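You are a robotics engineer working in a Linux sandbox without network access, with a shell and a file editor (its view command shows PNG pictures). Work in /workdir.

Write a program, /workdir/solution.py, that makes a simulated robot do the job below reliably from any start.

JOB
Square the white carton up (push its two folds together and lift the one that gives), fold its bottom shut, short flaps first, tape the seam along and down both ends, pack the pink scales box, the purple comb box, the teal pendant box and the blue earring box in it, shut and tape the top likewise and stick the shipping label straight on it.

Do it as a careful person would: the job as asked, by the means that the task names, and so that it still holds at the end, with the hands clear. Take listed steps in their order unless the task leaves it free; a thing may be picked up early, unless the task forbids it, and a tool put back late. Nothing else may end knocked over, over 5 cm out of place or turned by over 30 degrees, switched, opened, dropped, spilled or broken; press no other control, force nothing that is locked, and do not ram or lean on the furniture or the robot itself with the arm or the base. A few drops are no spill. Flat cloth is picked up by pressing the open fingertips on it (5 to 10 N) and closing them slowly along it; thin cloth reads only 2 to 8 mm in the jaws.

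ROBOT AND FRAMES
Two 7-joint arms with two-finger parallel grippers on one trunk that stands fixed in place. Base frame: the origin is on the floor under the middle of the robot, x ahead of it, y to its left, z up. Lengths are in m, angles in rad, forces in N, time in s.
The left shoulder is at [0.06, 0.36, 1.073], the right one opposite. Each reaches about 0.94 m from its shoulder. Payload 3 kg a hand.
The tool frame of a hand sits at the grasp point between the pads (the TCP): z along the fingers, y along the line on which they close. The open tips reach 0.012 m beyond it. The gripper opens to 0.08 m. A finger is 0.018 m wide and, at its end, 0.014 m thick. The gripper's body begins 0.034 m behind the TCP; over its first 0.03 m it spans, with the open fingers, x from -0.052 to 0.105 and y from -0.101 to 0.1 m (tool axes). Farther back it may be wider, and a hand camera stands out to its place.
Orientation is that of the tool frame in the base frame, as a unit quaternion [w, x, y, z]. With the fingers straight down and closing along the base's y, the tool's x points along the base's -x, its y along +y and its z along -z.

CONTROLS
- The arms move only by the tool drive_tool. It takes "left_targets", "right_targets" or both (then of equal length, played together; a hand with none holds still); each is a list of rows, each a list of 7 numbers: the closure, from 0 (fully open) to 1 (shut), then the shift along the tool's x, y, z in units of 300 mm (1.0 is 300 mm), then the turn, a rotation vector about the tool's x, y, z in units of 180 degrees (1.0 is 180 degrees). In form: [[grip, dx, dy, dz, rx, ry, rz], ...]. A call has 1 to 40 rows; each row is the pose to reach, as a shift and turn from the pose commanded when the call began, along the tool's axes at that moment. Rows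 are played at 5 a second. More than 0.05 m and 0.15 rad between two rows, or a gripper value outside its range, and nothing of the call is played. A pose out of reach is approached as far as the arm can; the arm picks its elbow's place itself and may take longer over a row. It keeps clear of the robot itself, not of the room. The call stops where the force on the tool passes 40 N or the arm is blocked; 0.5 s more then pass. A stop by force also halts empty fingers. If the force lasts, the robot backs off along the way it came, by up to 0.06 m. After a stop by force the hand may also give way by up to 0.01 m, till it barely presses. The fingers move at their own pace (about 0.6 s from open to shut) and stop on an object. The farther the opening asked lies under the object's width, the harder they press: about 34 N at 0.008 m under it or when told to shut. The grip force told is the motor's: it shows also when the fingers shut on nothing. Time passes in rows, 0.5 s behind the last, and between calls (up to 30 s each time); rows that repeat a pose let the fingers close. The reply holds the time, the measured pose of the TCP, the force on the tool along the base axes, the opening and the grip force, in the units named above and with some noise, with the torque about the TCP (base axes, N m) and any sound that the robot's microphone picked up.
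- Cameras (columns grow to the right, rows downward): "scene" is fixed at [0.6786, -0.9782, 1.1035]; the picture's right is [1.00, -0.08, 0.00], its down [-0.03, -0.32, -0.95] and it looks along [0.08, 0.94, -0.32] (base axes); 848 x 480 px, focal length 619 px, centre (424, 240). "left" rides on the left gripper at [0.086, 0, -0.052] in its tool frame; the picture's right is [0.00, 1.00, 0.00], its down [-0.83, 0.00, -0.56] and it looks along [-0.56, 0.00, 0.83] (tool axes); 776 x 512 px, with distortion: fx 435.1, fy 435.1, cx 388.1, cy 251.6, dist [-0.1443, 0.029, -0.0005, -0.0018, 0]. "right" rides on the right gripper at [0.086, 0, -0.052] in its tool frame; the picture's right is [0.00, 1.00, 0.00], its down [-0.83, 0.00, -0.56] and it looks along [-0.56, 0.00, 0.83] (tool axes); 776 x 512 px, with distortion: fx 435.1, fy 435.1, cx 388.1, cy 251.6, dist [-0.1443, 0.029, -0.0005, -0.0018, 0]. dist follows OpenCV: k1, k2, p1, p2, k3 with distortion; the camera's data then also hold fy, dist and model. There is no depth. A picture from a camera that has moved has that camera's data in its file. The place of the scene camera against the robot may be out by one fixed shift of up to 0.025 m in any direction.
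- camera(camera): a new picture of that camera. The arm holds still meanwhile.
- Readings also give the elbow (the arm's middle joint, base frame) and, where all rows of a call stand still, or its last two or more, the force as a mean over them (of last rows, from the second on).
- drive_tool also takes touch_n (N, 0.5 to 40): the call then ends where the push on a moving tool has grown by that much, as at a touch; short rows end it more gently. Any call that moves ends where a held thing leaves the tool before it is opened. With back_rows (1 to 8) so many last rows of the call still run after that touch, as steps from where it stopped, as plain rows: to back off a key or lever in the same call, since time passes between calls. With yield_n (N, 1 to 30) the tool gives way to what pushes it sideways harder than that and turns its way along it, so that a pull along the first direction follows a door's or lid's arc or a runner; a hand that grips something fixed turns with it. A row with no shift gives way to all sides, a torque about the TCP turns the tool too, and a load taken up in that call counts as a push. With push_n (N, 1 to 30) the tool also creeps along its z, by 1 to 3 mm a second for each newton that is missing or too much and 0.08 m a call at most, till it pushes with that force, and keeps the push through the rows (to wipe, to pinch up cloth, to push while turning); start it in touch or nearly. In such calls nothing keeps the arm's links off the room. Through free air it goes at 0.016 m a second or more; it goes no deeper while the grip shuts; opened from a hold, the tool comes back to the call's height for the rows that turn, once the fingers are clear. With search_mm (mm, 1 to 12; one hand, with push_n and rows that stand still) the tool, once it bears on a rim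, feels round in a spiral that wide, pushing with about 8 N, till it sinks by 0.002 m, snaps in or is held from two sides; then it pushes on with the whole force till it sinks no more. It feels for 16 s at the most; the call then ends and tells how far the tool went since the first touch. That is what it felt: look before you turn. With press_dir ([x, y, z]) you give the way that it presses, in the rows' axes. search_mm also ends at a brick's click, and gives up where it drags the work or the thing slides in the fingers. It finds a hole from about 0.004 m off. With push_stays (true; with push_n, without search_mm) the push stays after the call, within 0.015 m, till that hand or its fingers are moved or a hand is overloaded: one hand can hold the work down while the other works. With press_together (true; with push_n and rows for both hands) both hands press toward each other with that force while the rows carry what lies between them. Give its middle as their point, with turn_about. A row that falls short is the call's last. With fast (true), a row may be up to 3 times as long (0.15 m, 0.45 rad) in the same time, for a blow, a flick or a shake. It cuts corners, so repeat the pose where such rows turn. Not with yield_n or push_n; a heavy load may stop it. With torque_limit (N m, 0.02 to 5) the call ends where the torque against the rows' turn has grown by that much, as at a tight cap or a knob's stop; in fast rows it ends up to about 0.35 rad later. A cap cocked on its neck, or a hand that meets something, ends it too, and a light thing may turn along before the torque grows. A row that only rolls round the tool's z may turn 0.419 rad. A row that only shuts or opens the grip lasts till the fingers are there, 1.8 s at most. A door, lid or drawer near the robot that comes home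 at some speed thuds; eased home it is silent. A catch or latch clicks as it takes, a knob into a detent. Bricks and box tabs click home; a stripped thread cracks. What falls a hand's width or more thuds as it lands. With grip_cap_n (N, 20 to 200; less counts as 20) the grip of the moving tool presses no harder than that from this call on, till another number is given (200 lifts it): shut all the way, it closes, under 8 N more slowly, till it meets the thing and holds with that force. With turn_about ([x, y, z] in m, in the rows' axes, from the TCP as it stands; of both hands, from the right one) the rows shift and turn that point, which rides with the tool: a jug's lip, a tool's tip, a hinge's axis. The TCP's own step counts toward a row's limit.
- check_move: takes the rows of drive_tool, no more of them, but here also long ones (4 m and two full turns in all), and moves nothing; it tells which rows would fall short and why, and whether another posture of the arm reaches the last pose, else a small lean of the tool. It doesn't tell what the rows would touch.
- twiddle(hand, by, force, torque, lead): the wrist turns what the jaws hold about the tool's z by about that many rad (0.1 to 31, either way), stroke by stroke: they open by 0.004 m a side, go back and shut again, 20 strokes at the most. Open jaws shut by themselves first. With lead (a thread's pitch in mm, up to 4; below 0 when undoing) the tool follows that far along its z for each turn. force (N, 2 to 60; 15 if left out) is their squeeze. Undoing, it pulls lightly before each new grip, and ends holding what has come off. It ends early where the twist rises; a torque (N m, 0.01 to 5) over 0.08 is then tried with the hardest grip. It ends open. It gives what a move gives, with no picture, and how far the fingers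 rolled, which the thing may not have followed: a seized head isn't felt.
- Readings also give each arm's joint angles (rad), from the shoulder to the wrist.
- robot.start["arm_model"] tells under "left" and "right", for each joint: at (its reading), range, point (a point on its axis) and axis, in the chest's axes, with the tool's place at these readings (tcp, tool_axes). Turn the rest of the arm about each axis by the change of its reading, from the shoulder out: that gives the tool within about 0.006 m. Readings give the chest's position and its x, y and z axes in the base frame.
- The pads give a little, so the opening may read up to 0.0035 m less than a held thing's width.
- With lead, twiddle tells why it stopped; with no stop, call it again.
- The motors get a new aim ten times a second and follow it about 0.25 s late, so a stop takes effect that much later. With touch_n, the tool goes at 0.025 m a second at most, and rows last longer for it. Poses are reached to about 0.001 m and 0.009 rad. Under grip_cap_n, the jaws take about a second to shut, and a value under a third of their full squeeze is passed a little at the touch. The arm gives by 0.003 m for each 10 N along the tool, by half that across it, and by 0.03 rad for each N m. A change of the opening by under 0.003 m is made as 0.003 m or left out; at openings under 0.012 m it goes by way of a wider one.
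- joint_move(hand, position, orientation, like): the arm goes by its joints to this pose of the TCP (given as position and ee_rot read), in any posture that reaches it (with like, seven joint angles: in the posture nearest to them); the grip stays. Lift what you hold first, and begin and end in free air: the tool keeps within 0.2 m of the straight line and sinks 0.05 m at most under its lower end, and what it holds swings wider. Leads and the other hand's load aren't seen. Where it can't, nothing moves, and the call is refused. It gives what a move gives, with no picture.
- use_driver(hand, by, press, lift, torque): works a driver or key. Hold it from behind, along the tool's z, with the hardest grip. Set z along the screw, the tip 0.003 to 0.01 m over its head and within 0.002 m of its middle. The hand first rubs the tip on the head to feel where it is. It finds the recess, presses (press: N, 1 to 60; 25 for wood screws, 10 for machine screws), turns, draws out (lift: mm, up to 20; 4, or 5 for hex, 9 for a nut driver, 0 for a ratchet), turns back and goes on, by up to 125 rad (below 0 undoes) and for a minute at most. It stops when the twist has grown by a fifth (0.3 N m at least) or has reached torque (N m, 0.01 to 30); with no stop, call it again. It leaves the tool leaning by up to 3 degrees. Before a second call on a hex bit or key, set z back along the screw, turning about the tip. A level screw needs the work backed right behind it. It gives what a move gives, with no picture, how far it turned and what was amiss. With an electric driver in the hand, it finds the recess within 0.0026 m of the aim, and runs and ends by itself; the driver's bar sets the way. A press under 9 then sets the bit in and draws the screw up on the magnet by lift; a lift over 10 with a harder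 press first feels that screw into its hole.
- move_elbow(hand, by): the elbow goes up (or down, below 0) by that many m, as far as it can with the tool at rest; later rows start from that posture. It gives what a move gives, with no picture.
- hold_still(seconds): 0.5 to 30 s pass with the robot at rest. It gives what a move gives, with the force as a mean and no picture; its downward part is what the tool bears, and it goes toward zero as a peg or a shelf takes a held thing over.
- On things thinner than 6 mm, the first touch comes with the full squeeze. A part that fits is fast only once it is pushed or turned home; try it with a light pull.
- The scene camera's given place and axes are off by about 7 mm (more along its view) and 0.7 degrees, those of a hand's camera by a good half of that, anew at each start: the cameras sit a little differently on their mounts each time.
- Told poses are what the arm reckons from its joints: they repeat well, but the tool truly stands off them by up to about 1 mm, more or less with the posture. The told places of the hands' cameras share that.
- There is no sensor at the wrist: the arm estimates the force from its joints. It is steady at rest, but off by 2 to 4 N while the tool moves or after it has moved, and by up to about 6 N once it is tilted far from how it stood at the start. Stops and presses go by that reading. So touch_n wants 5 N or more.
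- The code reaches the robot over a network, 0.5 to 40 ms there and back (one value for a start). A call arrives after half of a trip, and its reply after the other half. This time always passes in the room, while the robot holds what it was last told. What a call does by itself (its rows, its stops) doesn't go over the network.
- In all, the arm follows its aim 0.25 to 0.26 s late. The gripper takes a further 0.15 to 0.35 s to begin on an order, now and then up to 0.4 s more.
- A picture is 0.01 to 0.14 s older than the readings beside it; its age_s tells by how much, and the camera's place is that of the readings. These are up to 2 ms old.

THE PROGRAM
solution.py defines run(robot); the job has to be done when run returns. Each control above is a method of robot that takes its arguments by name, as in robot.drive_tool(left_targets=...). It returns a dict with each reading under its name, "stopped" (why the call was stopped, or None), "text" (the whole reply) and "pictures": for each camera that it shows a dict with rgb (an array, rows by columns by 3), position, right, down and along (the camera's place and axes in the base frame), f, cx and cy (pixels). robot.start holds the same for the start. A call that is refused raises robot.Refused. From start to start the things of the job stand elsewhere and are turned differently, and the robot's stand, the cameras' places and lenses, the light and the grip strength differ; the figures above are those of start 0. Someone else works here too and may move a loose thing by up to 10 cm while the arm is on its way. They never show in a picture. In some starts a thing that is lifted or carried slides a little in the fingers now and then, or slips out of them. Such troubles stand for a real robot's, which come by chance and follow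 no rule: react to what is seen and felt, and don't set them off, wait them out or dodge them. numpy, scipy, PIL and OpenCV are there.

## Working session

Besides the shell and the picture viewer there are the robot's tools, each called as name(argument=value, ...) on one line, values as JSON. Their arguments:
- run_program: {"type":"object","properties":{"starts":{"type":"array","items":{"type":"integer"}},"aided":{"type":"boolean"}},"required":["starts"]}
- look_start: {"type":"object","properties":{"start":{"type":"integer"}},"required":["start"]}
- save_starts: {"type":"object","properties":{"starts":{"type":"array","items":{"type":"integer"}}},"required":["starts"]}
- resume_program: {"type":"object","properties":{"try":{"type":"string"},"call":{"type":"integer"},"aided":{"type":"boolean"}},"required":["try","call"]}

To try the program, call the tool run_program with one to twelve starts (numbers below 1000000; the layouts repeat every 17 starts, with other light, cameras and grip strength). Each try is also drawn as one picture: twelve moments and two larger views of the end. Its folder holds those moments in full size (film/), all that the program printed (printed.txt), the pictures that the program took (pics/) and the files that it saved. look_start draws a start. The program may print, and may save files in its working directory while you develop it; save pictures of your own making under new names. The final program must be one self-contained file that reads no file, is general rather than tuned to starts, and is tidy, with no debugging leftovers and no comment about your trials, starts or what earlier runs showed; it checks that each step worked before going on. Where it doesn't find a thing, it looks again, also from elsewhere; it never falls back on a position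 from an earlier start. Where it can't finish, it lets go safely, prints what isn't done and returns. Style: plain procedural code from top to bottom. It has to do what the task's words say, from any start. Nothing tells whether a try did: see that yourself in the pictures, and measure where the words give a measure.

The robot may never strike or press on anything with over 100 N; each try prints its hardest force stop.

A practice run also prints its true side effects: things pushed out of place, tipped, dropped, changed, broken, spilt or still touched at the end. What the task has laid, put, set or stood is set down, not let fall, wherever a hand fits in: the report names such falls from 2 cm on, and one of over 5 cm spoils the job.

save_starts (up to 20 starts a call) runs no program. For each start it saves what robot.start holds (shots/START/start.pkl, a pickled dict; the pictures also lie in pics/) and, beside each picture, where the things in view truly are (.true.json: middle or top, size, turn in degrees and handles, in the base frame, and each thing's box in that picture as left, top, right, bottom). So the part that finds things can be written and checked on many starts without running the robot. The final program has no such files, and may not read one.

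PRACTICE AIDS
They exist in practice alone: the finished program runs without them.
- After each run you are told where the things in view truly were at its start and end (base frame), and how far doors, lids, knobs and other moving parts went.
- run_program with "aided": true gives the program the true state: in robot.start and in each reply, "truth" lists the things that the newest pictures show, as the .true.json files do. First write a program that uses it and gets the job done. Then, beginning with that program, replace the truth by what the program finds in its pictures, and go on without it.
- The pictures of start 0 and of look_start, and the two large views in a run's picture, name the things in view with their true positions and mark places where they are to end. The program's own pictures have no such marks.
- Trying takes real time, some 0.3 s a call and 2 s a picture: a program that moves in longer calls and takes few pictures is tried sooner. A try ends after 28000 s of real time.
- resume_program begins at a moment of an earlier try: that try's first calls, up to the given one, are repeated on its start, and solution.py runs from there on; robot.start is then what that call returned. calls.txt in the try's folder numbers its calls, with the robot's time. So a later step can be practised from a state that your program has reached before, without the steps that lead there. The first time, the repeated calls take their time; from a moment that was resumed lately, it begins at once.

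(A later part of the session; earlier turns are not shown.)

```bash
cd /workdir && wc -l src/*.py && cat src/a_geo.py src/b_move.py
```

```text
   85 src/a_geo.py
   97 src/b_move.py
  158 src/c_vis.py
  142 src/d_things.py
  138 src/e_boxes.py
  208 src/f_carton.py
  155 src/g_tape.py
   26 src/h_run.py
 1009 total
"""Squares a flat carton up, shuts and tapes its bottom, packs four boxes, shuts and tapes its top and labels it.

Lengths are in m and forces in N; angles are in degrees unless said otherwise. Poses are 4 x 4 matrices.
"""
import cv2
import numpy as np
from scipy.ndimage import map_coordinates
from scipy.optimize import minimize
from scipy.spatial.transform import Rotation

X, Y, Z = np.eye(3)
inv = np.linalg.inv
norm = np.linalg.norm


class Trouble(Exception):
    """A step did not go as it should."""


# ---------------------------------------------------------------- geometry

def unit(v):
    return np.asarray(v, float) / norm(v)


def rot(axis, degrees):
    return Rotation.from_rotvec(unit(axis) * np.radians(degrees)).as_matrix()


def pose(p, R=np.eye(3)):
    T = np.eye(4)
    T[:3, :3], T[:3, 3] = R, p
    return T


def placed(x, y, z, yaw=0.0):
    return pose([x, y, z], rot(Z, yaw))


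def raised(T, height):
    return pose(height * Z) @ T


def at_height(T, height):
    return raised(T, height - T[2, 3])


def yaw_of(T):
    return np.degrees(np.arctan2(T[1, 0], T[0, 0]))


def apply(T, points):
    return np.asarray(points, float) @ T[:3, :3].T + T[:3, 3]


def between(A, B, share):
    turn = Rotation.from_matrix(A[:3, :3].T @ B[:3, :3]).as_rotvec()
    return pose(A[:3, 3] + share * (B[:3, 3] - A[:3, 3]), A[:3, :3] @ Rotation.from_rotvec(share * turn).as_matrix())


def close(A, B, distance, angle):
    turn = Rotation.from_matrix(A[:3, :3].T @ B[:3, :3]).magnitude()
    return norm(A[:3, 3] - B[:3, 3]) < distance and np.degrees(turn) < angle


def axes(yaw=0.0, lean=0.0):
    """Tool axes: fingers down and camera toward the robot, turned by yaw, the fingers leant to the camera's side."""
    return rot(Z, yaw) @ rot(Y, 180 + lean)


def tips(point, R, spot=(0, 0, 0.012)):
    """The tool pose with axes R that puts a spot of the fingers (in tool axes) on a point."""
    return pose(np.asarray(point) - R @ spot, R)


def to_numbers(T):
    """A tool pose as place, tilt from straight down and yaw (rad). Straight lines in these never wind the wrist up."""
    tilt = np.cross(-Z, T[:3, 2])
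    tilt *= np.arccos(np.clip(-T[2, 2], -1, 1)) / max(norm(tilt), 1e-9)
    yaw = np.radians(yaw_of(Rotation.from_rotvec(-tilt).as_matrix() @ T[:3, :3] @ axes()))
    return np.r_[T[:3, 3], tilt[:2], (yaw + 3.6) % (2 * np.pi) - 3.6]


def to_pose(numbers):
    return pose(numbers[:3], Rotation.from_rotvec([*numbers[3:5], 0]).as_matrix() @ axes(np.degrees(numbers[5])))


# ---------------------------------------------------------------- moving

HANDS = ("left", "right")
SIDE = {"left": 1, "right": -1}
latest = {}  # the robot, and the newest of its readings
aims = {}  # the pose last asked of each hand
jaws = {}  # the opening last asked of each hand
sounds = []  # what the microphone has picked up


def ask(control, **arguments):
    try:
        latest.update(getattr(latest["robot"], control)(**arguments))
    except latest["robot"].Refused as refusal:
        raise Trouble(f"the robot refused a move: {refusal}") from None
    for line in latest["text"].splitlines():
        if line.startswith("heard"):
            sounds.extend(line.replace(",", " ").split()[1:])


def tool(hand):
    w, x, y, z = latest[hand + "_ee_rot"]
    return pose(latest[hand + "_position"], Rotation.from_quat([x, y, z, w]).as_matrix())


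def force(hand):
    return np.array(latest[hand + "_contact_force"])


def width(hand):
    return latest[hand + "_grip_width"]


def row(hand, T):
    change = inv(aims[hand]) @ T
    turn = Rotation.from_matrix(change[:3, :3]).as_rotvec()
    return np.r_[1 - jaws[hand] / 0.08, change[:3, 3] / 0.3, turn / np.pi].tolist()


def drive(paths, **options):
    """Plays one list of poses for each hand. Returns True if it ended at a touch that was asked for."""
    for first in range(0, max(map(len, paths.values())), 40):
        part = {hand: path[first:first + 40] for hand, path in paths.items()}
        ask("drive_tool", **{hand + "_targets": [row(hand, T) for T in path] for hand, path in part.items()}, **options)
        stop = latest["stopped"] or ("out of reach" in latest["text"] and "a pose is out of reach")
        for hand, path in part.items():
            aims[hand] = tool(hand) if stop else path[-1]
        if stop and "as much as was asked" in latest["text"]:
            return True
        if stop:
            raise Trouble(f"the arm stopped: {stop}")
    return False


def move(left=None, right=None, step=0.04, turn=0.13, rest=0, **options):
    """Takes the hands through a pose or a list of poses, by at most step (m) and turn (rad) a row."""
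    goals = {hand: [to_numbers(T) for T in [aims[hand], *np.reshape(goal, (-1, 4, 4))]]
             for hand, goal in zip(HANDS, (left, right)) if goal is not None}
    paths = {hand: [] for hand in goals}
    for k in range(1, max(map(len, goals.values()))):
        legs = {hand: (way[min(k, len(way)) - 1], way[min(k, len(way) - 1)]) for hand, way in goals.items()}
        rows = max(max(norm((b - a)[:3]) / step, (norm((b - a)[3:5]) + abs(b - a)[5]) / turn) for a, b in legs.values())
        for hand, (a, b) in legs.items():
            paths[hand] += [to_pose(q) for q in np.linspace(a, b, int(rows + 1.999) + (rows < 0.001))[1:]]
    return drive({hand: path + path[-1:] * rest for hand, path in paths.items()}, **options)


def move_both(pairs, **options):
    return move([pair[0] for pair in pairs], [pair[1] for pair in pairs], **options)


def grip(left=None, right=None, **options):
    openings = {hand: opening for hand, opening in zip(HANDS, (left, right)) if opening is not None}
    jaws.update(openings)
    drive({hand: [aims[hand]] for hand in openings}, **options)


def settle(hand):
    """In free air, takes out what the arm's aim has drifted by at stops."""
    goal = aims[hand]
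    if not close(goal, tool(hand), 0.0012, 0.6):
        aims[hand] = tool(hand)
        move(**{hand: goal}, rest=1)


def travel(hand, goal, height):
    """Takes a hand up to a height, across and down to a goal in free air."""
    up = at_height(aims[hand], max(height, aims[hand][2, 3]))
    move(**{hand: [up, at_height(goal, max(height, goal[2, 3])), goal]}, rest=1)
    settle(hand)


def reachable(hand, T):
    shoulder = latest["chest position"] + np.array([0.06, 0.36 * SIDE[hand], 0])
    return norm(apply(T, [0, 0, -0.21]) - shoulder) < 0.795
```

```bash
cd /workdir && cat src/c_vis.py src/d_things.py
```

```text
# ---------------------------------------------------------------- seeing

CAMERA = pose([0.0864, 0, -0.0522], rot(Y, -34.22) @ rot(Z, 90))
# Each hue begins at one colour and is full at another; colours are log(red / green), log(blue / green).
HUES = {"pink": ((0.09, 0.04), (0.23, 0.1)), "purple": ((0.105, 0.16), (0.27, 0.42)),
        "teal": ((0.12, -0.28), (-0.16, -0.19)), "blue": ((-0.08, 0.115), (-0.21, 0.3)),
        "brown": ((0.1, -0.2), (0.22, -0.44))}


def project(view, points):
    """The pixels (column, row) of points in the base frame; NaN behind the camera or far outside."""
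    p = (points - view["eye"][:3, 3]) @ view["eye"][:3, :3]
    depth = np.where(p[..., 2] > 0.01, p[..., 2], np.nan)
    x, y = p[..., 0] / depth, p[..., 1] / depth
    r2 = x * x + y * y
    k1, k2, p1, p2, k3 = view["dist"]
    k = np.where(r2 < 2.0, 1 + r2 * (k1 + r2 * (k2 + r2 * k3)), np.nan)
    return (view["cx"] + view["f"] * (x * k + 2 * p1 * x * y + p2 * (r2 + 2 * x * x)),
            view["cy"] + view["fy"] * (y * k + 2 * p2 * x * y + p1 * (r2 + 2 * y * y)))


def sample(view, layer, points):
    """A layer's values at the points; NaN outside the picture and behind the fingers."""
    u, v = np.nan_to_num(project(view, points), nan=-9.0)
    return map_coordinates(view[layer], [v, u], order=1, cval=np.nan)


def make_view(picture, opening, camera):
    """Turns a hand camera's picture into one layer per colour. The fingers' grey, as first seen, is the white."""
    view = {k: picture[k] for k in ("f", "fy", "cx", "cy", "dist")}
    told = pose(picture["position"], np.column_stack([picture[k] for k in ("right", "down", "along")]))
    view["tool"] = tool = told @ inv(CAMERA)
    view["eye"] = tool @ camera["mount"] @ CAMERA
    r, g, b = np.log(cv2.GaussianBlur(picture["rgb"].astype(np.float32), (0, 0), 0.8) + 4).transpose(2, 0, 1)
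    view.update(red=r - g, yellow=b - g, light=g)
    greys = apply(tool, [[0.0096, side * (opening / 2 + y), z] for side in (1, -1)
                         for y in (0.0105, 0.0115, 0.0125) for z in (-0.003, 0, 0.003)])
    u, v, light = (view[k] - camera.setdefault(k, np.nanmedian(sample(view, k, greys)))
                   for k in ("red", "yellow", "light"))
    fingers = np.zeros(g.shape, np.uint8)
    for side in (1, -1):
        corners = [[x, side * (opening / 2 + y), z] for x in (-0.011, 0.012)
                   for y, z in ((-0.002, 0.012), (0.016, 0.012), (-0.002, -0.04), (0.032, -0.03))]
        pixels = np.column_stack(project(view, apply(tool, corners)))
        cv2.fillConvexPoly(fingers, cv2.convexHull(np.int32(pixels[np.isfinite(pixels[:, 0])])), 1)
    hidden = np.where(fingers > 0, np.nan, 0)
    grey = np.clip(1.2 - np.hypot(u - 0.01, v + 0.01) / 0.25, 0, 1)
    view["pad"] = np.clip(np.median(g) + 0.3 - g, 0, 1)
    view["black"] = np.clip(-0.3 - light, 0, 0.7) / 0.7 + hidden
    view["white"] = grey * np.clip(light + 1.2, 0, 0.6) / 0.6 + hidden
    for name, (begin, full) in HUES.items():
        (a, b), du, dv = np.subtract(full, begin), u - begin[0], v - begin[1]
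        view[name] = np.clip((du * a + dv * b - 1.5 * abs(du * b - dv * a)) / (a * a + b * b), 0, 1) + hidden
    return view


def prism(colour, corners, bottom, top, spacing=0.008):
    """An upright prism as points on its edges, each with the normals of the two faces that meet there."""
    a = np.array([[x, y, 0.0] for x, y in corners])
    b = np.roll(a, -1, axis=0)
    normals = [unit(np.cross(q - p, Z)) for p, q in zip(a, b)]
    points = []
    for i, (p, q) in enumerate(zip(a, b)):
        for start, end, other in ((p + top * Z, q + top * Z, Z), (p + bottom * Z, q + bottom * Z, -Z),
                                  (p + bottom * Z, p + top * Z, normals[i - 1])):
            n = round(norm(end - start) / spacing)
            points += [(start + (k + 0.5) / n * (end - start), normals[i], other) for k in range(n)]
    return (colour, *np.array(points).transpose(1, 0, 2))


def block(colour, size, middle=(0, 0, 0), spacing=0.008):
    (x, y, z), (a, b, c) = middle, np.asarray(size) / 2
    return prism(colour, [(x - a, y - b), (x + a, y - b), (x + a, y + b), (x - a, y + b)], z - c, z + c, spacing)


def drum(colour, x, y, radius, bottom, top):
    angles = np.linspace(0, 2 * np.pi, 20, endpoint=False)
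    return prism(colour, np.column_stack([x + radius * np.cos(angles), y + radius * np.sin(angles)]), bottom, top,
                 min(0.008, radius / 2))


def contrast(views, model, poses, reach):
    """For each pose, from 0 to 1: how much of the model's colour ends just at its outline."""
    R, t = poses[:, :3, :3], poses[:, None, :3, 3]
    total = seen = outline = 0
    for view in views:
        eye = (view["eye"][:3, 3] - t) @ R
        for colour, points, first, second in model:
            rim = (((eye - points) * first).sum(2) > 0) != (((eye - points) * second).sum(2) > 0)
            out = reach * (first + second) / (1 + (first * second).sum(1, keepdims=True))
            inside, outside = (sample(view, colour, p @ R.transpose(0, 2, 1) + t) for p in (points - out, points + out))
            valid = rim & np.isfinite(inside - outside)
            total = total + np.where(valid, inside - outside, 0).sum(1)
            seen, outline = seen + valid.sum(1), outline + rim.sum(1)
    return total / np.maximum(seen, 0.6 * outline)


def refine(views, model, T, reach, free=(0, 1, 5)):
    """The pose near T whose outline fits best, and how well. free: shifts along and turns about T's axes."""
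    lever = max(norm(part[1], axis=1).max() for part in model)

    def moved(values):
        change = np.zeros(6)
        change[list(free)] = values
        return T @ pose(change[:3], Rotation.from_rotvec(change[3:] / lever).as_matrix())

    fine = max(0.0003, 0.003 * min(norm(view["eye"][:3, 3] - T[:3, 3]) for view in views))
    best = np.zeros(len(free))
    for reach in np.geomspace(reach, fine, 4):
        simplex = best + reach * np.vstack([np.zeros(len(free)), np.eye(len(free))])
        best = minimize(lambda v: -sum(contrast(views, model, moved(v)[None], reach * s)[0] for s in (0.5, 1)), best,
                        method="Nelder-Mead",
                        options=dict(initial_simplex=simplex, xatol=reach / 12, fatol=1, maxfev=60 * len(free))).x
    return moved(best), contrast(views, model, moved(best)[None], 2 * fine)[0]


def search(views, model, middle, radius, yaws, step):
    """The best upright pose of the model within radius of middle, and how well it fits."""
    colour, points = model[0][:2]
    anchor = points.mean(0)
    offsets = np.arange(-radius, radius + 1e-6, step)
    spots = np.array([middle + x * X + y * Y + anchor[2] * Z for x in offsets for y in offsets])
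    patch = np.array([[x, y, 0] for x in (-1, 0, 1) for y in (-1, 0, 1)]) * step * 1.5
    filled = np.max([np.nan_to_num(sample(view, colour, spots[:, None] + patch)).mean(1) for view in views], axis=0)
    if not (filled > 0.3).any():
        return pose(middle), 0.0
    turns = [rot(Z, yaw) for yaw in yaws]
    poses = np.array([pose(spot - R @ anchor, R) for spot in spots[filled > 0.3] for R in turns])
    thinned = [(part[0], *(a[::max(1, len(a) // 80)] for a in part[1:])) for part in model]
    scores = np.concatenate([contrast(views, thinned, poses[i:i + 2000], step) for i in range(0, len(poses), 2000)])
    fits = []
    for _ in range(3):
        T = poses[scores.argmax()]
        fits.append(refine(views, model, T, step))
        scores[(norm(poses[:, :3, 3] - T[:3, 3], axis=1) < 2.5 * step) & (poses[:, :3, 0] @ T[:3, 0] > 0.9)] = -1
    return max(fits, key=lambda fit: fit[1])


def calibrate(pictures, opening):
    """Finds how a hand's camera sits on its mount from the edges of the dark finger pads."""
    camera = {"mount": np.eye(4)}
    views = [make_view(picture, opening, camera) for picture in pictures]
    view = dict(views[0], pad=np.min([view["pad"] for view in views], axis=0))
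    edges = [(np.multiply([x, opening / 2 + y, z], [1, side, 1]), first, second)
             for side in (1, -1) for k in np.linspace(0, 1, 6)
             for x, y, z, first, second in ((0.0096, 0.003 + 0.004 * k, 0.0094, X, Z),
                                            (-0.008, 0.001 + 0.005 * k, -0.0056, -X, -Z),
                                            (0.0096, 0.0091, 0.012 * k - 0.0046, X, side * Y),
                                            (0.013 * k - 0.0062, 0.0083, -0.0056, -Z, side * Y))]
    pads = [("pad", *np.array(edges).transpose(1, 0, 2))]
    steps = np.arange(-0.0135, 0.014, 0.0015)
    poses = np.array([view["tool"] @ pose([x, y, z]) for x in steps for y in steps for z in steps])
    seen, _ = refine([view], pads, poses[contrast([view], pads, poses, 0.0015).argmax()], 0.0015, (0, 1, 2, 3))
    camera = {"mount": inv(seen) @ view["tool"]}
    make_view(pictures[0], opening, camera)
    return camera


# ---------------------------------------------------------------- the things on the table

TABLE = 0.74  # height of the table top
BOXES = {"pink": (0.1, 0.055, 0.032), "purple": (0.11, 0.05, 0.024), "teal": (0.07, 0.05, 0.028),
         "blue": (0.055, 0.05, 0.03)}

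# The carton's lowest and highest corner at each stage, from the middle of its walls.
SHAPES = {"flat": ([-0.137, -0.202, -0.007], [0.137, 0.202, 0.005]),
          "lying": ([-0.136, -0.0888, -0.1235], [0.136, 0.0888, 0.1235]),
          "standing": ([-0.1235, -0.0888, -0.136], [0.1235, 0.0888, 0.136]),
          "bottom up": ([-0.1235, -0.0888, -0.136], [0.1235, 0.0888, 0.0535]),
          "on end": ([-0.136, -0.0888, -0.1235], [0.0535, 0.0888, 0.1235]),
          "open": ([-0.1235, -0.0888, -0.052], [0.1235, 0.0888, 0.136]),
          "shut": ([-0.1235, -0.0888, -0.052], [0.1235, 0.0888, 0.0535])}

# What each thing looks like, and the room it takes as blocks (lowest and highest corner), in its own frame.
models = {name: [block(name, size)] for name, size in BOXES.items()}
models["gun"] = [drum("teal", 0.0345, 0.0092, 0.0365, 0.0259, 0.026),
                 block("teal", (0.121, 0.019, 0.032), (-0.092, -0.017, 0), 0.006)]
models["label"] = [block("white", (0.114, 0.076, 0.0002), spacing=0.004),
                   block("black", (0.112, 0.116, 0.07), (0.03, 0, -0.04), 0.016)]
solids = {name: [(-np.array(size) / 2, np.array(size) / 2)] for name, size in BOXES.items()}
solids["gun"] = [([-0.153, -0.028, -0.029], [-0.03, -0.005, 0.017]), ([-0.035, -0.045, -0.029], [0.09, 0.063, 0.029]),
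                 ([0.09, -0.063, -0.029], [0.154, 0.03, 0.029])]
solids["label"] = [([-0.057, -0.06, -0.075], [0.09, 0.06, 0.002])]

things = {}  # the poses of the things that are on the table
cameras = {}


def look(hand):
    ask("camera", camera=hand)
    return make_view(latest["pictures"][hand], width(hand), cameras[hand])


def see(name, views, radius=0.13):
    """Looks for a thing around its last place. Notes its pose and returns True if it is there."""
    last = things[name]
    spread, step = {"gun": (180, 0.008), "label": (60, 0.008), "carton": (45, 0.012)}.get(name, (90, 0.008))
    found, fit = search(views, models[name], last[:3, 3], radius, yaw_of(last) + np.arange(-spread, spread, 9), step)
    if fit > 0.45:
        things[name] = found
    return fit > 0.45


def locate(name, hand, height=0.98):
    """Finds a thing from above its last place, else from places along the table."""
    x, y = things[name][:2, 3]
    spots = [(min(x - 0.02, 0.74), y, height, 0.13)] + [(0.56, y + dy, 1.1, 0.45) for dy in (0, 0.18, -0.18)]
    for x, y, z, radius in spots:
        spot = pose([x, y, z], axes())
        if reachable(hand, spot):
            travel(hand, spot, height)
            view = look(hand)
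            if see(name, [view], radius):
                return view
    raise Trouble(f"the {name} {'box ' * (name in BOXES)}is not to be seen")


def shape_carton(stage, T):
    """Notes the carton's stage and place. Once it is erect, its flaps are left out of the outline."""
    low, high = np.array(SHAPES[stage])
    colour, *edges = block("white", high - low, (low + high) / 2)
    keep = (edges[0][:, 2] < high[2] - 0.001) | (stage == "flat")
    models["carton"] = [(colour, *(part[keep] for part in edges))]
    solids["carton"] = [(low, high)]
    things["carton"] = at_height(T, TABLE - low[2])


def locate_carton():
    """Both hands stand off at the erect carton's sides and look at it."""
    for distance, height, radius in ((0.28, 0.93, 0.12), (0.36, 1.02, 0.25)):
        x, y = things["carton"][:2, 3]
        move(**{hand: pose([x, y + side * distance, height], axes(side * 90, 85)) for hand, side in SIDE.items()}, rest=1)
        for hand in HANDS:
            settle(hand)
        if see("carton", [look(hand) for hand in HANDS], radius):
            return things["carton"]
    raise Trouble("the carton does not have the shape it should")


def survey():
    """Calibrates the hand cameras and finds everything on the table."""
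    pictures = {hand: [latest["pictures"][hand]] for hand in HANDS}
    for x, left, right in ((0.55, 0.3, -0.5), (0.62, 0.12, -0.26)):
        move(pose([x, left, 1.08], axes()), pose([x, right, 1.08], axes()), rest=1)
        for hand in HANDS:
            ask("camera", camera=hand)
            pictures[hand].append(latest["pictures"][hand])
    views = {}
    for hand in HANDS:
        cameras[hand] = calibrate(pictures[hand], width(hand))
        views[hand] = [make_view(picture, width(hand), cameras[hand]) for picture in pictures[hand][1:]]
    shape_carton("flat", placed(0.7, -0.2, 0))
    things["gun"] = placed(0.75, -0.5, TABLE + 0.029)
    things["label"] = placed(0.8, 0.15, TABLE + 0.075)
    things.update({name: placed(0.72, 0.2, TABLE + size[2] / 2) for name, size in BOXES.items()})
    for name in things:
        hand = "right" if name in ("carton", "gun") else "left"
        if not see(name, views[hand], 0.3):
            locate(name, hand, 1.05)


# ---------------------------------------------------------------- keeping clear

def cloud(blocks, spacing=0.012):
    """Points that fill blocks."""
    return np.concatenate([np.stack(np.meshgrid(*[np.linspace(a, b, int((b - a) / spacing) + 2) for a, b in zip(*corners)]),
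                                    axis=-1).reshape(-1, 3) for corners in blocks])


BODY = np.concatenate([cloud([([-0.025, -0.102, -0.11], [0.025, 0.102, -0.036]),
                              ([-0.052, -0.02, -0.098], [-0.025, 0.02, -0.058]),
                              ([0.025, -0.015, -0.072], [0.108, 0.015, -0.034])]),
                       cloud([([-0.045, -0.045, -0.22], [0.045, 0.045, -0.11])], 0.025)])
FINGER = cloud([([-0.009, 0, -0.015], [0.009, 0.014, 0.012]), ([-0.01, 0, -0.036], [0.01, 0.026, -0.018])])


def hand_points(T, opening):
    finger = FINGER + opening / 2 * Y
    return apply(T, np.concatenate([BODY, finger, finger * [1, -1, 1]]))


def obstacles(*names):
    return [(things[name], low, high) for name in names for low, high in solids[name]]


def others(name):
    """All that stands on the table but one thing, and the board at the table's far side."""
    return obstacles(*(other for other in things if other != name)) + [(np.eye(4), [0.96, -0.45, 0], [2, 0.1, 2])]


def gap(points, blocks):
    """The least distance of points from blocks; below 0 where they reach into one."""
    least = np.inf
    for T, low, high in blocks:
        local = (points - T[:3, 3]) @ T[:3, :3]
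        outside = np.maximum(low - local, local - high)
        least = min(least, (norm(np.maximum(outside, 0), axis=1) + np.minimum(outside.max(1), 0)).min())
    return least
```

```bash
cd /workdir && cat src/e_boxes.py src/f_carton.py
```

```text
# ---------------------------------------------------------------- the boxes

WORK = placed(0.645, -0.147, 0)  # where the erect carton stands: both hands reach all round it
CARRY = 0.965  # a height at which a held box passes over the open flaps

# The hand fits into the carton only across its middle, 0.028 m to one side, so the boxes are stacked there.
# For each: that side, where its middle goes across the carton, and how high its bottom is over the table.
STACK = {"pink": (1, 0, 0.004), "purple": (1, 0, 0.036), "teal": (1, 0.036, 0.06), "blue": (-1, -0.036, 0.06)}


def box_grasp(name, B, blocks, room=0.006):
    """The grasp with the most room for the left hand on a box at B, or None."""
    side, across, _ = STACK[name]
    best = None
    for yaw in yaw_of(B) + np.arange(-360, 361, 180):
        if -170 < yaw < 80:
            T = tips([*B[:2, 3], TABLE + 0.016], axes(yaw), (0.028 - side * across, 0, 0))
            if reachable("left", T) and reachable("left", at_height(T, CARRY)):
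                free = min(gap(hand_points(T, BOXES[name][1] + 0.016), blocks), 0.02 - abs(yaw) * 1e-5)
                if free > room:
                    best, room = T, free
    return best


def drag_path(name, keep_out):
    """Tool poses that slide a box under two fingertips to where it can be grasped, outside keep_out."""
    B, blocks, outline = things[name], others(name), cloud(solids[name])
    x, y, z = B[:3, 3]
    shifts = np.arange(-0.16, 0.161, 0.02)
    changes = sorted(((dx, dy, turn) for dx in shifts for dy in shifts for turn in range(-60, 61, 30)),
                     key=lambda change: np.hypot(*change[:2]) + abs(change[2]) / 1500)
    room = min(0.005, gap(apply(B, outline), blocks) - 0.001)
    for dx, dy, turn in changes:
        goal = placed(x + dx, y + dy, z, yaw_of(B) + turn)
        if (x + dx < min(x, 0.62) or y + dy > max(y, 0.4) or gap(apply(goal, outline), blocks + keep_out) < 0.012
                or box_grasp(name, goal, blocks + keep_out, 0.012) is None):
            continue
        slides = [between(B, goal, share) for share in np.linspace(0, 1, 7)]
        if min(gap(apply(T, outline), blocks) for T in slides) < room:
            continue
        for lean in (0, -20, 20):
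            for yaw in (0, -30, 30, -60, 60, -90, -120):
                spot = tips([x, y, TABLE + BOXES[name][2]], axes(yaw, lean), (-0.009 * np.sign(lean), 0, 0.012))
                path = [T @ inv(B) @ spot for T in slides]
                if yaw + turn < 80 and all(reachable("left", T) and gap(hand_points(T, 0.02), blocks) > 0.008
                                           for T in [raised(spot, 0.05), *path]):
                    return path
    raise Trouble(f"there is no room to take the {name} box")


def hover(name, hand, T, height):
    """Goes to T and looks again. True if the thing is still about where it was."""
    before = things[name]
    travel(hand, T, height)
    if see(name, [look(hand)]):
        return close(before, things[name], 0.008, 8)
    move(**{hand: at_height(T, height)})
    locate(name, hand, height)
    return False


def drag_box(name, keep_out=()):
    path = drag_path(name, list(keep_out))
    before = things[name]
    grip(left=0.02)
    if not hover(name, "left", raised(path[0], 0.04), 0.93):
        return
    path = [pose(things[name][:3, 3] - before[:3, 3]) @ T for T in path]
    move(left=raised(path[0], 0.01), step=0.01, touch_n=6)
    if move(left=raised(path[0], -0.006), step=0.002, touch_n=5):
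        height = aims["left"][2, 3] - 0.0015
        move(left=[at_height(T, height) for T in path], step=0.008, turn=0.06, rest=1)
        things[name] = path[-1] @ inv(path[0]) @ things[name]
    move(left=raised(aims["left"], 0.05))
    locate(name, "left")


def clear_boxes(keep_out):
    """Slides the boxes out of the given blocks."""
    for _ in range(10):
        gaps = {name: gap(apply(things[name], cloud(solids[name])), keep_out) for name in BOXES}
        name = min(gaps, key=gaps.get)
        if gaps[name] > 0:
            return
        drag_box(name, keep_out)
    raise Trouble("the boxes are in the carton's way")


def pick_box(name):
    view = locate(name, "left")
    for other in things:
        if other in BOXES and other != name:
            see(other, [view])
    for _ in range(8):
        grasp = box_grasp(name, things[name], others(name))
        if grasp is None:
            drag_box(name)
            continue
        before = things[name]
        grip(left=BOXES[name][1] + 0.016)
        if not hover(name, "left", raised(grasp, 0.045), CARRY):
            continue
        grasp = things[name] @ inv(before) @ grasp
        move(left=raised(grasp, 0.035))
        if not move(left=grasp, step=0.004, rest=1, touch_n=6):
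            grip(left=0, grip_cap_n=20)
            if abs(width("left") - BOXES[name][1]) < 0.007:
                return
            grip(left=0.07)
        locate(name, "left")
    raise Trouble(f"the {name} box could not be grasped")


def stow_box(name):
    """Carries the held box into the carton and sets it down on the stack."""
    side, across, bottom = STACK[name]
    K = at_height(things["carton"], TABLE + bottom)
    place = K @ pose([0, side * 0.028, 0.016], axes(side * 90))
    travel("left", at_height(place, CARRY), CARRY)
    if move(left=raised(place, 0.022), step=0.005, touch_n=12):
        raise Trouble("the hand does not fit into the carton")
    move(left=raised(place, -0.003), step=0.002, touch_n=5)
    grip(left=width("left") + 0.012)
    move(left=at_height(place, CARRY), step=0.02, rest=1)
    things[name] = K @ placed(0, across, BOXES[name][2] / 2, 90)
    if not see(name, [look("left")], 0.04):
        raise Trouble(f"the {name} box is not where it was put")


def pack_boxes():
    true_up("open")
    move(right=pose([0.55, -0.5, 1.05], axes()))
    for name in BOXES:
        pick_box(name)
        stow_box(name)
        del things[name]


# ---------------------------------------------------------------- squaring and turning the carton

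def at_folds(F, left, right, leans=(8, 8), depths=(0.008, 0.008)):
    """Both hands' poses with the fingers' inner edges, so far from their tips, at points (y, z) over the table."""
    return [at_height(F, TABLE) @ tips([0, *point], axes(side * 90, lean), (0.009, 0, 0.012 - depth))
            for side, point, lean, depth in zip((1, -1), (left, right), leans, depths)]


def squeeze():
    return (force("left")[1] - force("right")[1]) / 2


def lay_out():
    """Slides the flat carton, and any box in its way, so that there is room at both folds and at the work place."""
    fixed, outline = obstacles("gun", "label"), cloud(solids["carton"], 0.02)

    def worth(F):
        hands = np.concatenate([hand_points(T, 0.05) for T in at_folds(F, (0.216, 0.01), (-0.216, 0.01))])
        points = np.concatenate([hands, apply(F, outline)])
        return (min(gap(points, fixed), 0.015) + 0.1 * min(gap(points, obstacles(*BOXES)), 0.02)
                - 0.01 * abs(F[1, 3] - WORK[1, 3]))

    for _ in range(4):
        F = things["carton"]
        goal = max((placed(0.66, y, F[2, 3]) for y in np.arange(-0.33, -0.1, 0.005)), key=worth)
        clear_boxes([(goal, [-0.145, -0.21, -1], [0.145, 0.212, 0.01]), (goal, [-0.05, 0, -1], [0.05, 0.245, 0.01]),
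                     (WORK, [-0.14, -0.1, 0], [0.24, 0.105, 0.93])])
        if close(F, goal, 0.008, 3):
            return
        grip(0.05, 0.05)
        pair = at_folds(F, (0.15, 0.012), (-0.15, 0.014), (0, 0), (0, 0))
        for hand, T in zip(HANDS, pair):
            travel(hand, raised(T, 0.06), 0.95)
        if see("carton", [look(hand) for hand in HANDS]) and close(F, things["carton"], 0.01, 3):
            for hand, T in zip(HANDS, pair):
                move(**{hand: raised(T, 0.008)}, step=0.015)
                move(**{hand: raised(T, -0.012)}, step=0.002, touch_n=5)
            pair = [raised(aims[hand], -0.0015) for hand in HANDS]
            move_both([pair] + [[between(F, goal, share) @ inv(F) @ T for T in pair] for share in np.linspace(0.1, 1, 10)],
                      step=0.006, turn=0.04, rest=1)
            things["carton"] = goal
        move(*(at_height(aims[hand], 1.02) for hand in HANDS), rest=1)
        if not see("carton", [look(hand) for hand in HANDS]):
            locate("carton", "right", 1.08)
    raise Trouble("the flat carton could not be laid out")


# While the carton opens, its bottom corner stays on the table and both folds rise. Each line gives:
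# the slope of the long and of the short wall, the hands' leans, how far along its wall each hand is,
# how deep below the fingertips each bears, how far the corner has slid, and the slack at each hand.
OPENING = np.array([[0, 0, 8, 8, 0.24, 0.17, 0.008, 0.008, 0, 0],
                    [0, 10, 8, 8, 0.24, 0.17, 0.008, 0.008, 0, 0],
                    [0, 30, 15, 8, 0.24, 0.17, 0.008, 0.008, 0, 0.002],
                    [15, 40, 25, 8, 0.24, 0.17, 0.008, 0.008, 0.015, 0.003],
                    [26, 54, 38, 15, 0.24, 0.17, 0.008, 0.008, 0.05, 0.002],
                    [34, 66, 52, 25, 0.24, 0.17, 0.008, 0.008, 0.09, 0.003],
                    [45, 72, 65, 40, 0.235, 0.17, 0.004, 0.004, 0.13, 0.004],
                    [57, 75, 75, 58, 0.225, 0.165, 0, 0, 0.13, 0.004],
                    [68, 45, 78, 58, 0.225, 0.165, 0, 0, 0.13, 0.004],
                    [70, 20, 78, 52, 0.225, 0.165, 0, 0, 0.13, 0.004]])


def heading(degrees):
    return np.array([np.cos(np.radians(degrees)), np.sin(np.radians(degrees))])


def open_tube(F, half):
    """From fingers that press both folds, half apart from F: opens the carton past square and leaves it lying."""
    def pair(long, short, left_lean, right_lean, left, right, left_depth, right_depth, slid, slack):
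        corner = np.array([half - 0.24 + slid, 0.009])
        return at_folds(F, corner + left * heading(long) + [slack, 0],
                        corner + (right + 2 * half - 0.41) * heading(180 - short) - [slack, 0],
                        (left_lean, right_lean), (left_depth, right_depth))

    def follow(lines):
        move_both([pair(*line) for a, b in zip(lines, lines[1:]) for line in np.linspace(a, b, 13)[1:]], rest=2)

    def upright(slope, slack):
        left = np.array([half - 0.106, 0.009]) + 0.225 * heading(slope)
        return at_folds(F, left, left + (0.1775 + slack) * heading(slope + 90), (85, 85), (0, 0))

    follow(OPENING[:8])
    inward = 0.012 * unit(aims["right"][:3, 3] - aims["left"][:3, 3])
    move(pose(inward) @ aims["left"], pose(-inward) @ aims["right"], step=0.0015, touch_n=6)
    ask("hold_still", seconds=4)
    follow(OPENING[7:])
    move(right=pose(-0.03 * Y) @ aims["right"], step=0.005)
    move(right=upright(90, 0.03)[1])
    move(left=[upright(slope, 0)[0] for slope in np.linspace(70, 90, 11)], rest=2)
    move(right=upright(90, -0.001)[1], step=0.005, rest=2)
    move(*(pose(0.03 * side * Y) @ aims[hand] for hand, side in SIDE.items()), step=0.005, rest=2)
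    shape_carton("lying", F @ pose([0, half - 0.1945, 0]))


def square_up():
    lay_out()
    F = things["carton"]
    grip(0.05, 0.05)
    for hand, T in zip(HANDS, at_folds(F, (0.215, 0.1), (-0.215, 0.1))):
        travel(hand, T, 0.95)
    move(*at_folds(F, (0.215, 0.025), (-0.215, 0.025)), step=0.015, touch_n=8)
    if move(*at_folds(F, (0.215, 0.01), (-0.215, 0.01)), step=0.004, rest=2, touch_n=8):
        raise Trouble("there is no room beside the carton's folds")
    for half in np.arange(0.209, 0.194, -0.002):
        move(*at_folds(F, (half, 0.01), (-half, 0.01)), rest=2)
        if squeeze() > 7:
            break
    else:
        raise Trouble("the fingers do not meet the folds")
    open_tube(F, half)
    locate_carton()
    carry_carton("standing", WORK, 90, (0.05, 0), 90, 0.07)


def carry_carton(stage, goal, pitch, hold, lean, opening):
    """Presses the long walls between both hands and moves the carton to goal, just over the table, pitching it forward.

    stage is what it then is; hold (x, z) and lean say where and how the fingers then bear on it.
    """
    K, corners = things["carton"], cloud([SHAPES[stage]], 1)

    def pair(share, half, lift):
        T = between(K, goal, share) @ pose([0, 0, 0], rot(Y, pitch * (share - 1)))
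        T = raised(T, TABLE + lift - apply(T, corners)[:, 2].min())
        return [T @ tips([hold[0], side * half, hold[1]], axes(side * 90, lean), (0.009 * (lean < 90), 0, 0.012))
                for side in (1, -1)]

    grip(opening, opening)
    move_both([pair(0, 0.15, 0.05), pair(0, 0.125, 0)])
    move(*pair(0, 0.096, 0), step=0.008, rest=2)
    for half in np.arange(0.087, 0.08, -0.001):
        move(*pair(0, half, 0.003), step=0.002, rest=2)
        if squeeze() > 8:
            break
    else:
        raise Trouble("the fingers do not meet the carton's walls")
    move_both([pair(share, half, 0.005) for share in np.linspace(0, 1, 25)], step=0.012, rest=2)
    move(*pair(1, half, 0.002), step=0.003, rest=1)
    move(*pair(1, 0.11, 0.002), step=0.005, rest=1)
    move(*pair(1, 0.15, 0.05))
    shape_carton(stage, goal)


def true_up(stage):
    """Finds the carton and, where need be, moves it back to the work place. Returns its pose."""
    for _ in range(4):
        K = locate_carton()
        if close(at_height(K, 0), WORK, 0.008, 2.5):
            return K
        carry_carton(stage, WORK, 0, (0, 0.03), 70, 0.07)
    raise Trouble("the carton does not stay in its place")


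def turn_over():
    shape_carton("bottom up", things["carton"])
    locate_carton()
    carry_carton("on end", pose(0.055 * X) @ WORK, 90, (0.02, 0), 90, 0.03)
    locate_carton()
    carry_carton("open", WORK, 90, (0.02, 0.037), 70, 0.07)


# ---------------------------------------------------------------- folding

def fold_short_flaps(C):
    """Bends both end flaps far in, each with one finger of an open hand, so that they stay flat. C: between the creases."""
    def pair(inward, z, lean, pitch):
        return [C @ tips([end * (0.1218 - inward), 0, z], rot(Y, -pitch * (end > 0)) @ axes(-90 * end, lean), (0, -0.054, 0.012))
                for end in (-1, 1)]

    grip(0.08, 0.08)
    move(C @ pose([-0.18, 0.15, 0.15], axes(90, 30)), C @ pose([0.12, -0.16, 0.15], axes(-90, 30)))
    move(*pair(-0.015, 0.115, 20, 25))
    move(*pair(-0.015, 0.072, 20, 22), step=0.01)
    move_both([pair(0.005, 0.072, 20, 20), pair(0.02, 0.069, 20, 18), pair(0.032, 0.062, 20, 16), pair(0.042, 0.045, 20, 14),
               pair(0.042, 0.02, 18, 10)], step=0.005, rest=1)
    blocked = move_both([pair(0.04, 0, 16, 5), pair(0.038, -0.036, 15, 0), pair(0.027, -0.037, 15, 0)],
                        step=0.003, rest=3, touch_n=25)
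    move_both([pair(0.038, -0.025, 15, 0), pair(0.04, 0.02, 16, 5), pair(0.042, 0.1, 20, 12)], step=0.008)
    move(C @ pose([-0.15, 0.14, 0.13], axes(90, 40)), C @ pose([0.1, -0.14, 0.13], axes(-90, 40)))
    return not blocked


def fold_long_flaps(C):
    """Bends both long flaps down flat and lets them spring back half way. False if they jam."""
    def pair(angle, off):
        radius, lean = 0.065 - angle * 0.0001, 65 - 0.1 * max(angle - 45, 0)
        y, z = [0.0868, 0.001] + radius * heading(90 + angle) + (0.0108 + off) * heading(angle)
        return [C @ tips([-0.025 * side, side * y, z], axes(side * 90, lean), (0, 0, 0.005)) for side in (1, -1)]

    grip(0.05, 0.05)
    move_both([pair(0, 0.03), pair(0, 0.008)], rest=1)
    reached = 0
    for angle in (45, 90):
        if move_both([pair(a, 0) for a in np.linspace(reached, angle, 12)], rest=3, touch_n=20):
            break
        reached = angle
    move_both([pair(a, 0.003) for a in np.linspace(reached, 0, 12)])
    return reached == 90


def fold_flaps(stage):
    for _ in range(3):
        C = raised(true_up(stage), 0.0505)
        if fold_short_flaps(C) and fold_long_flaps(C):
            return
    raise Trouble("the flaps do not fold down")
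```

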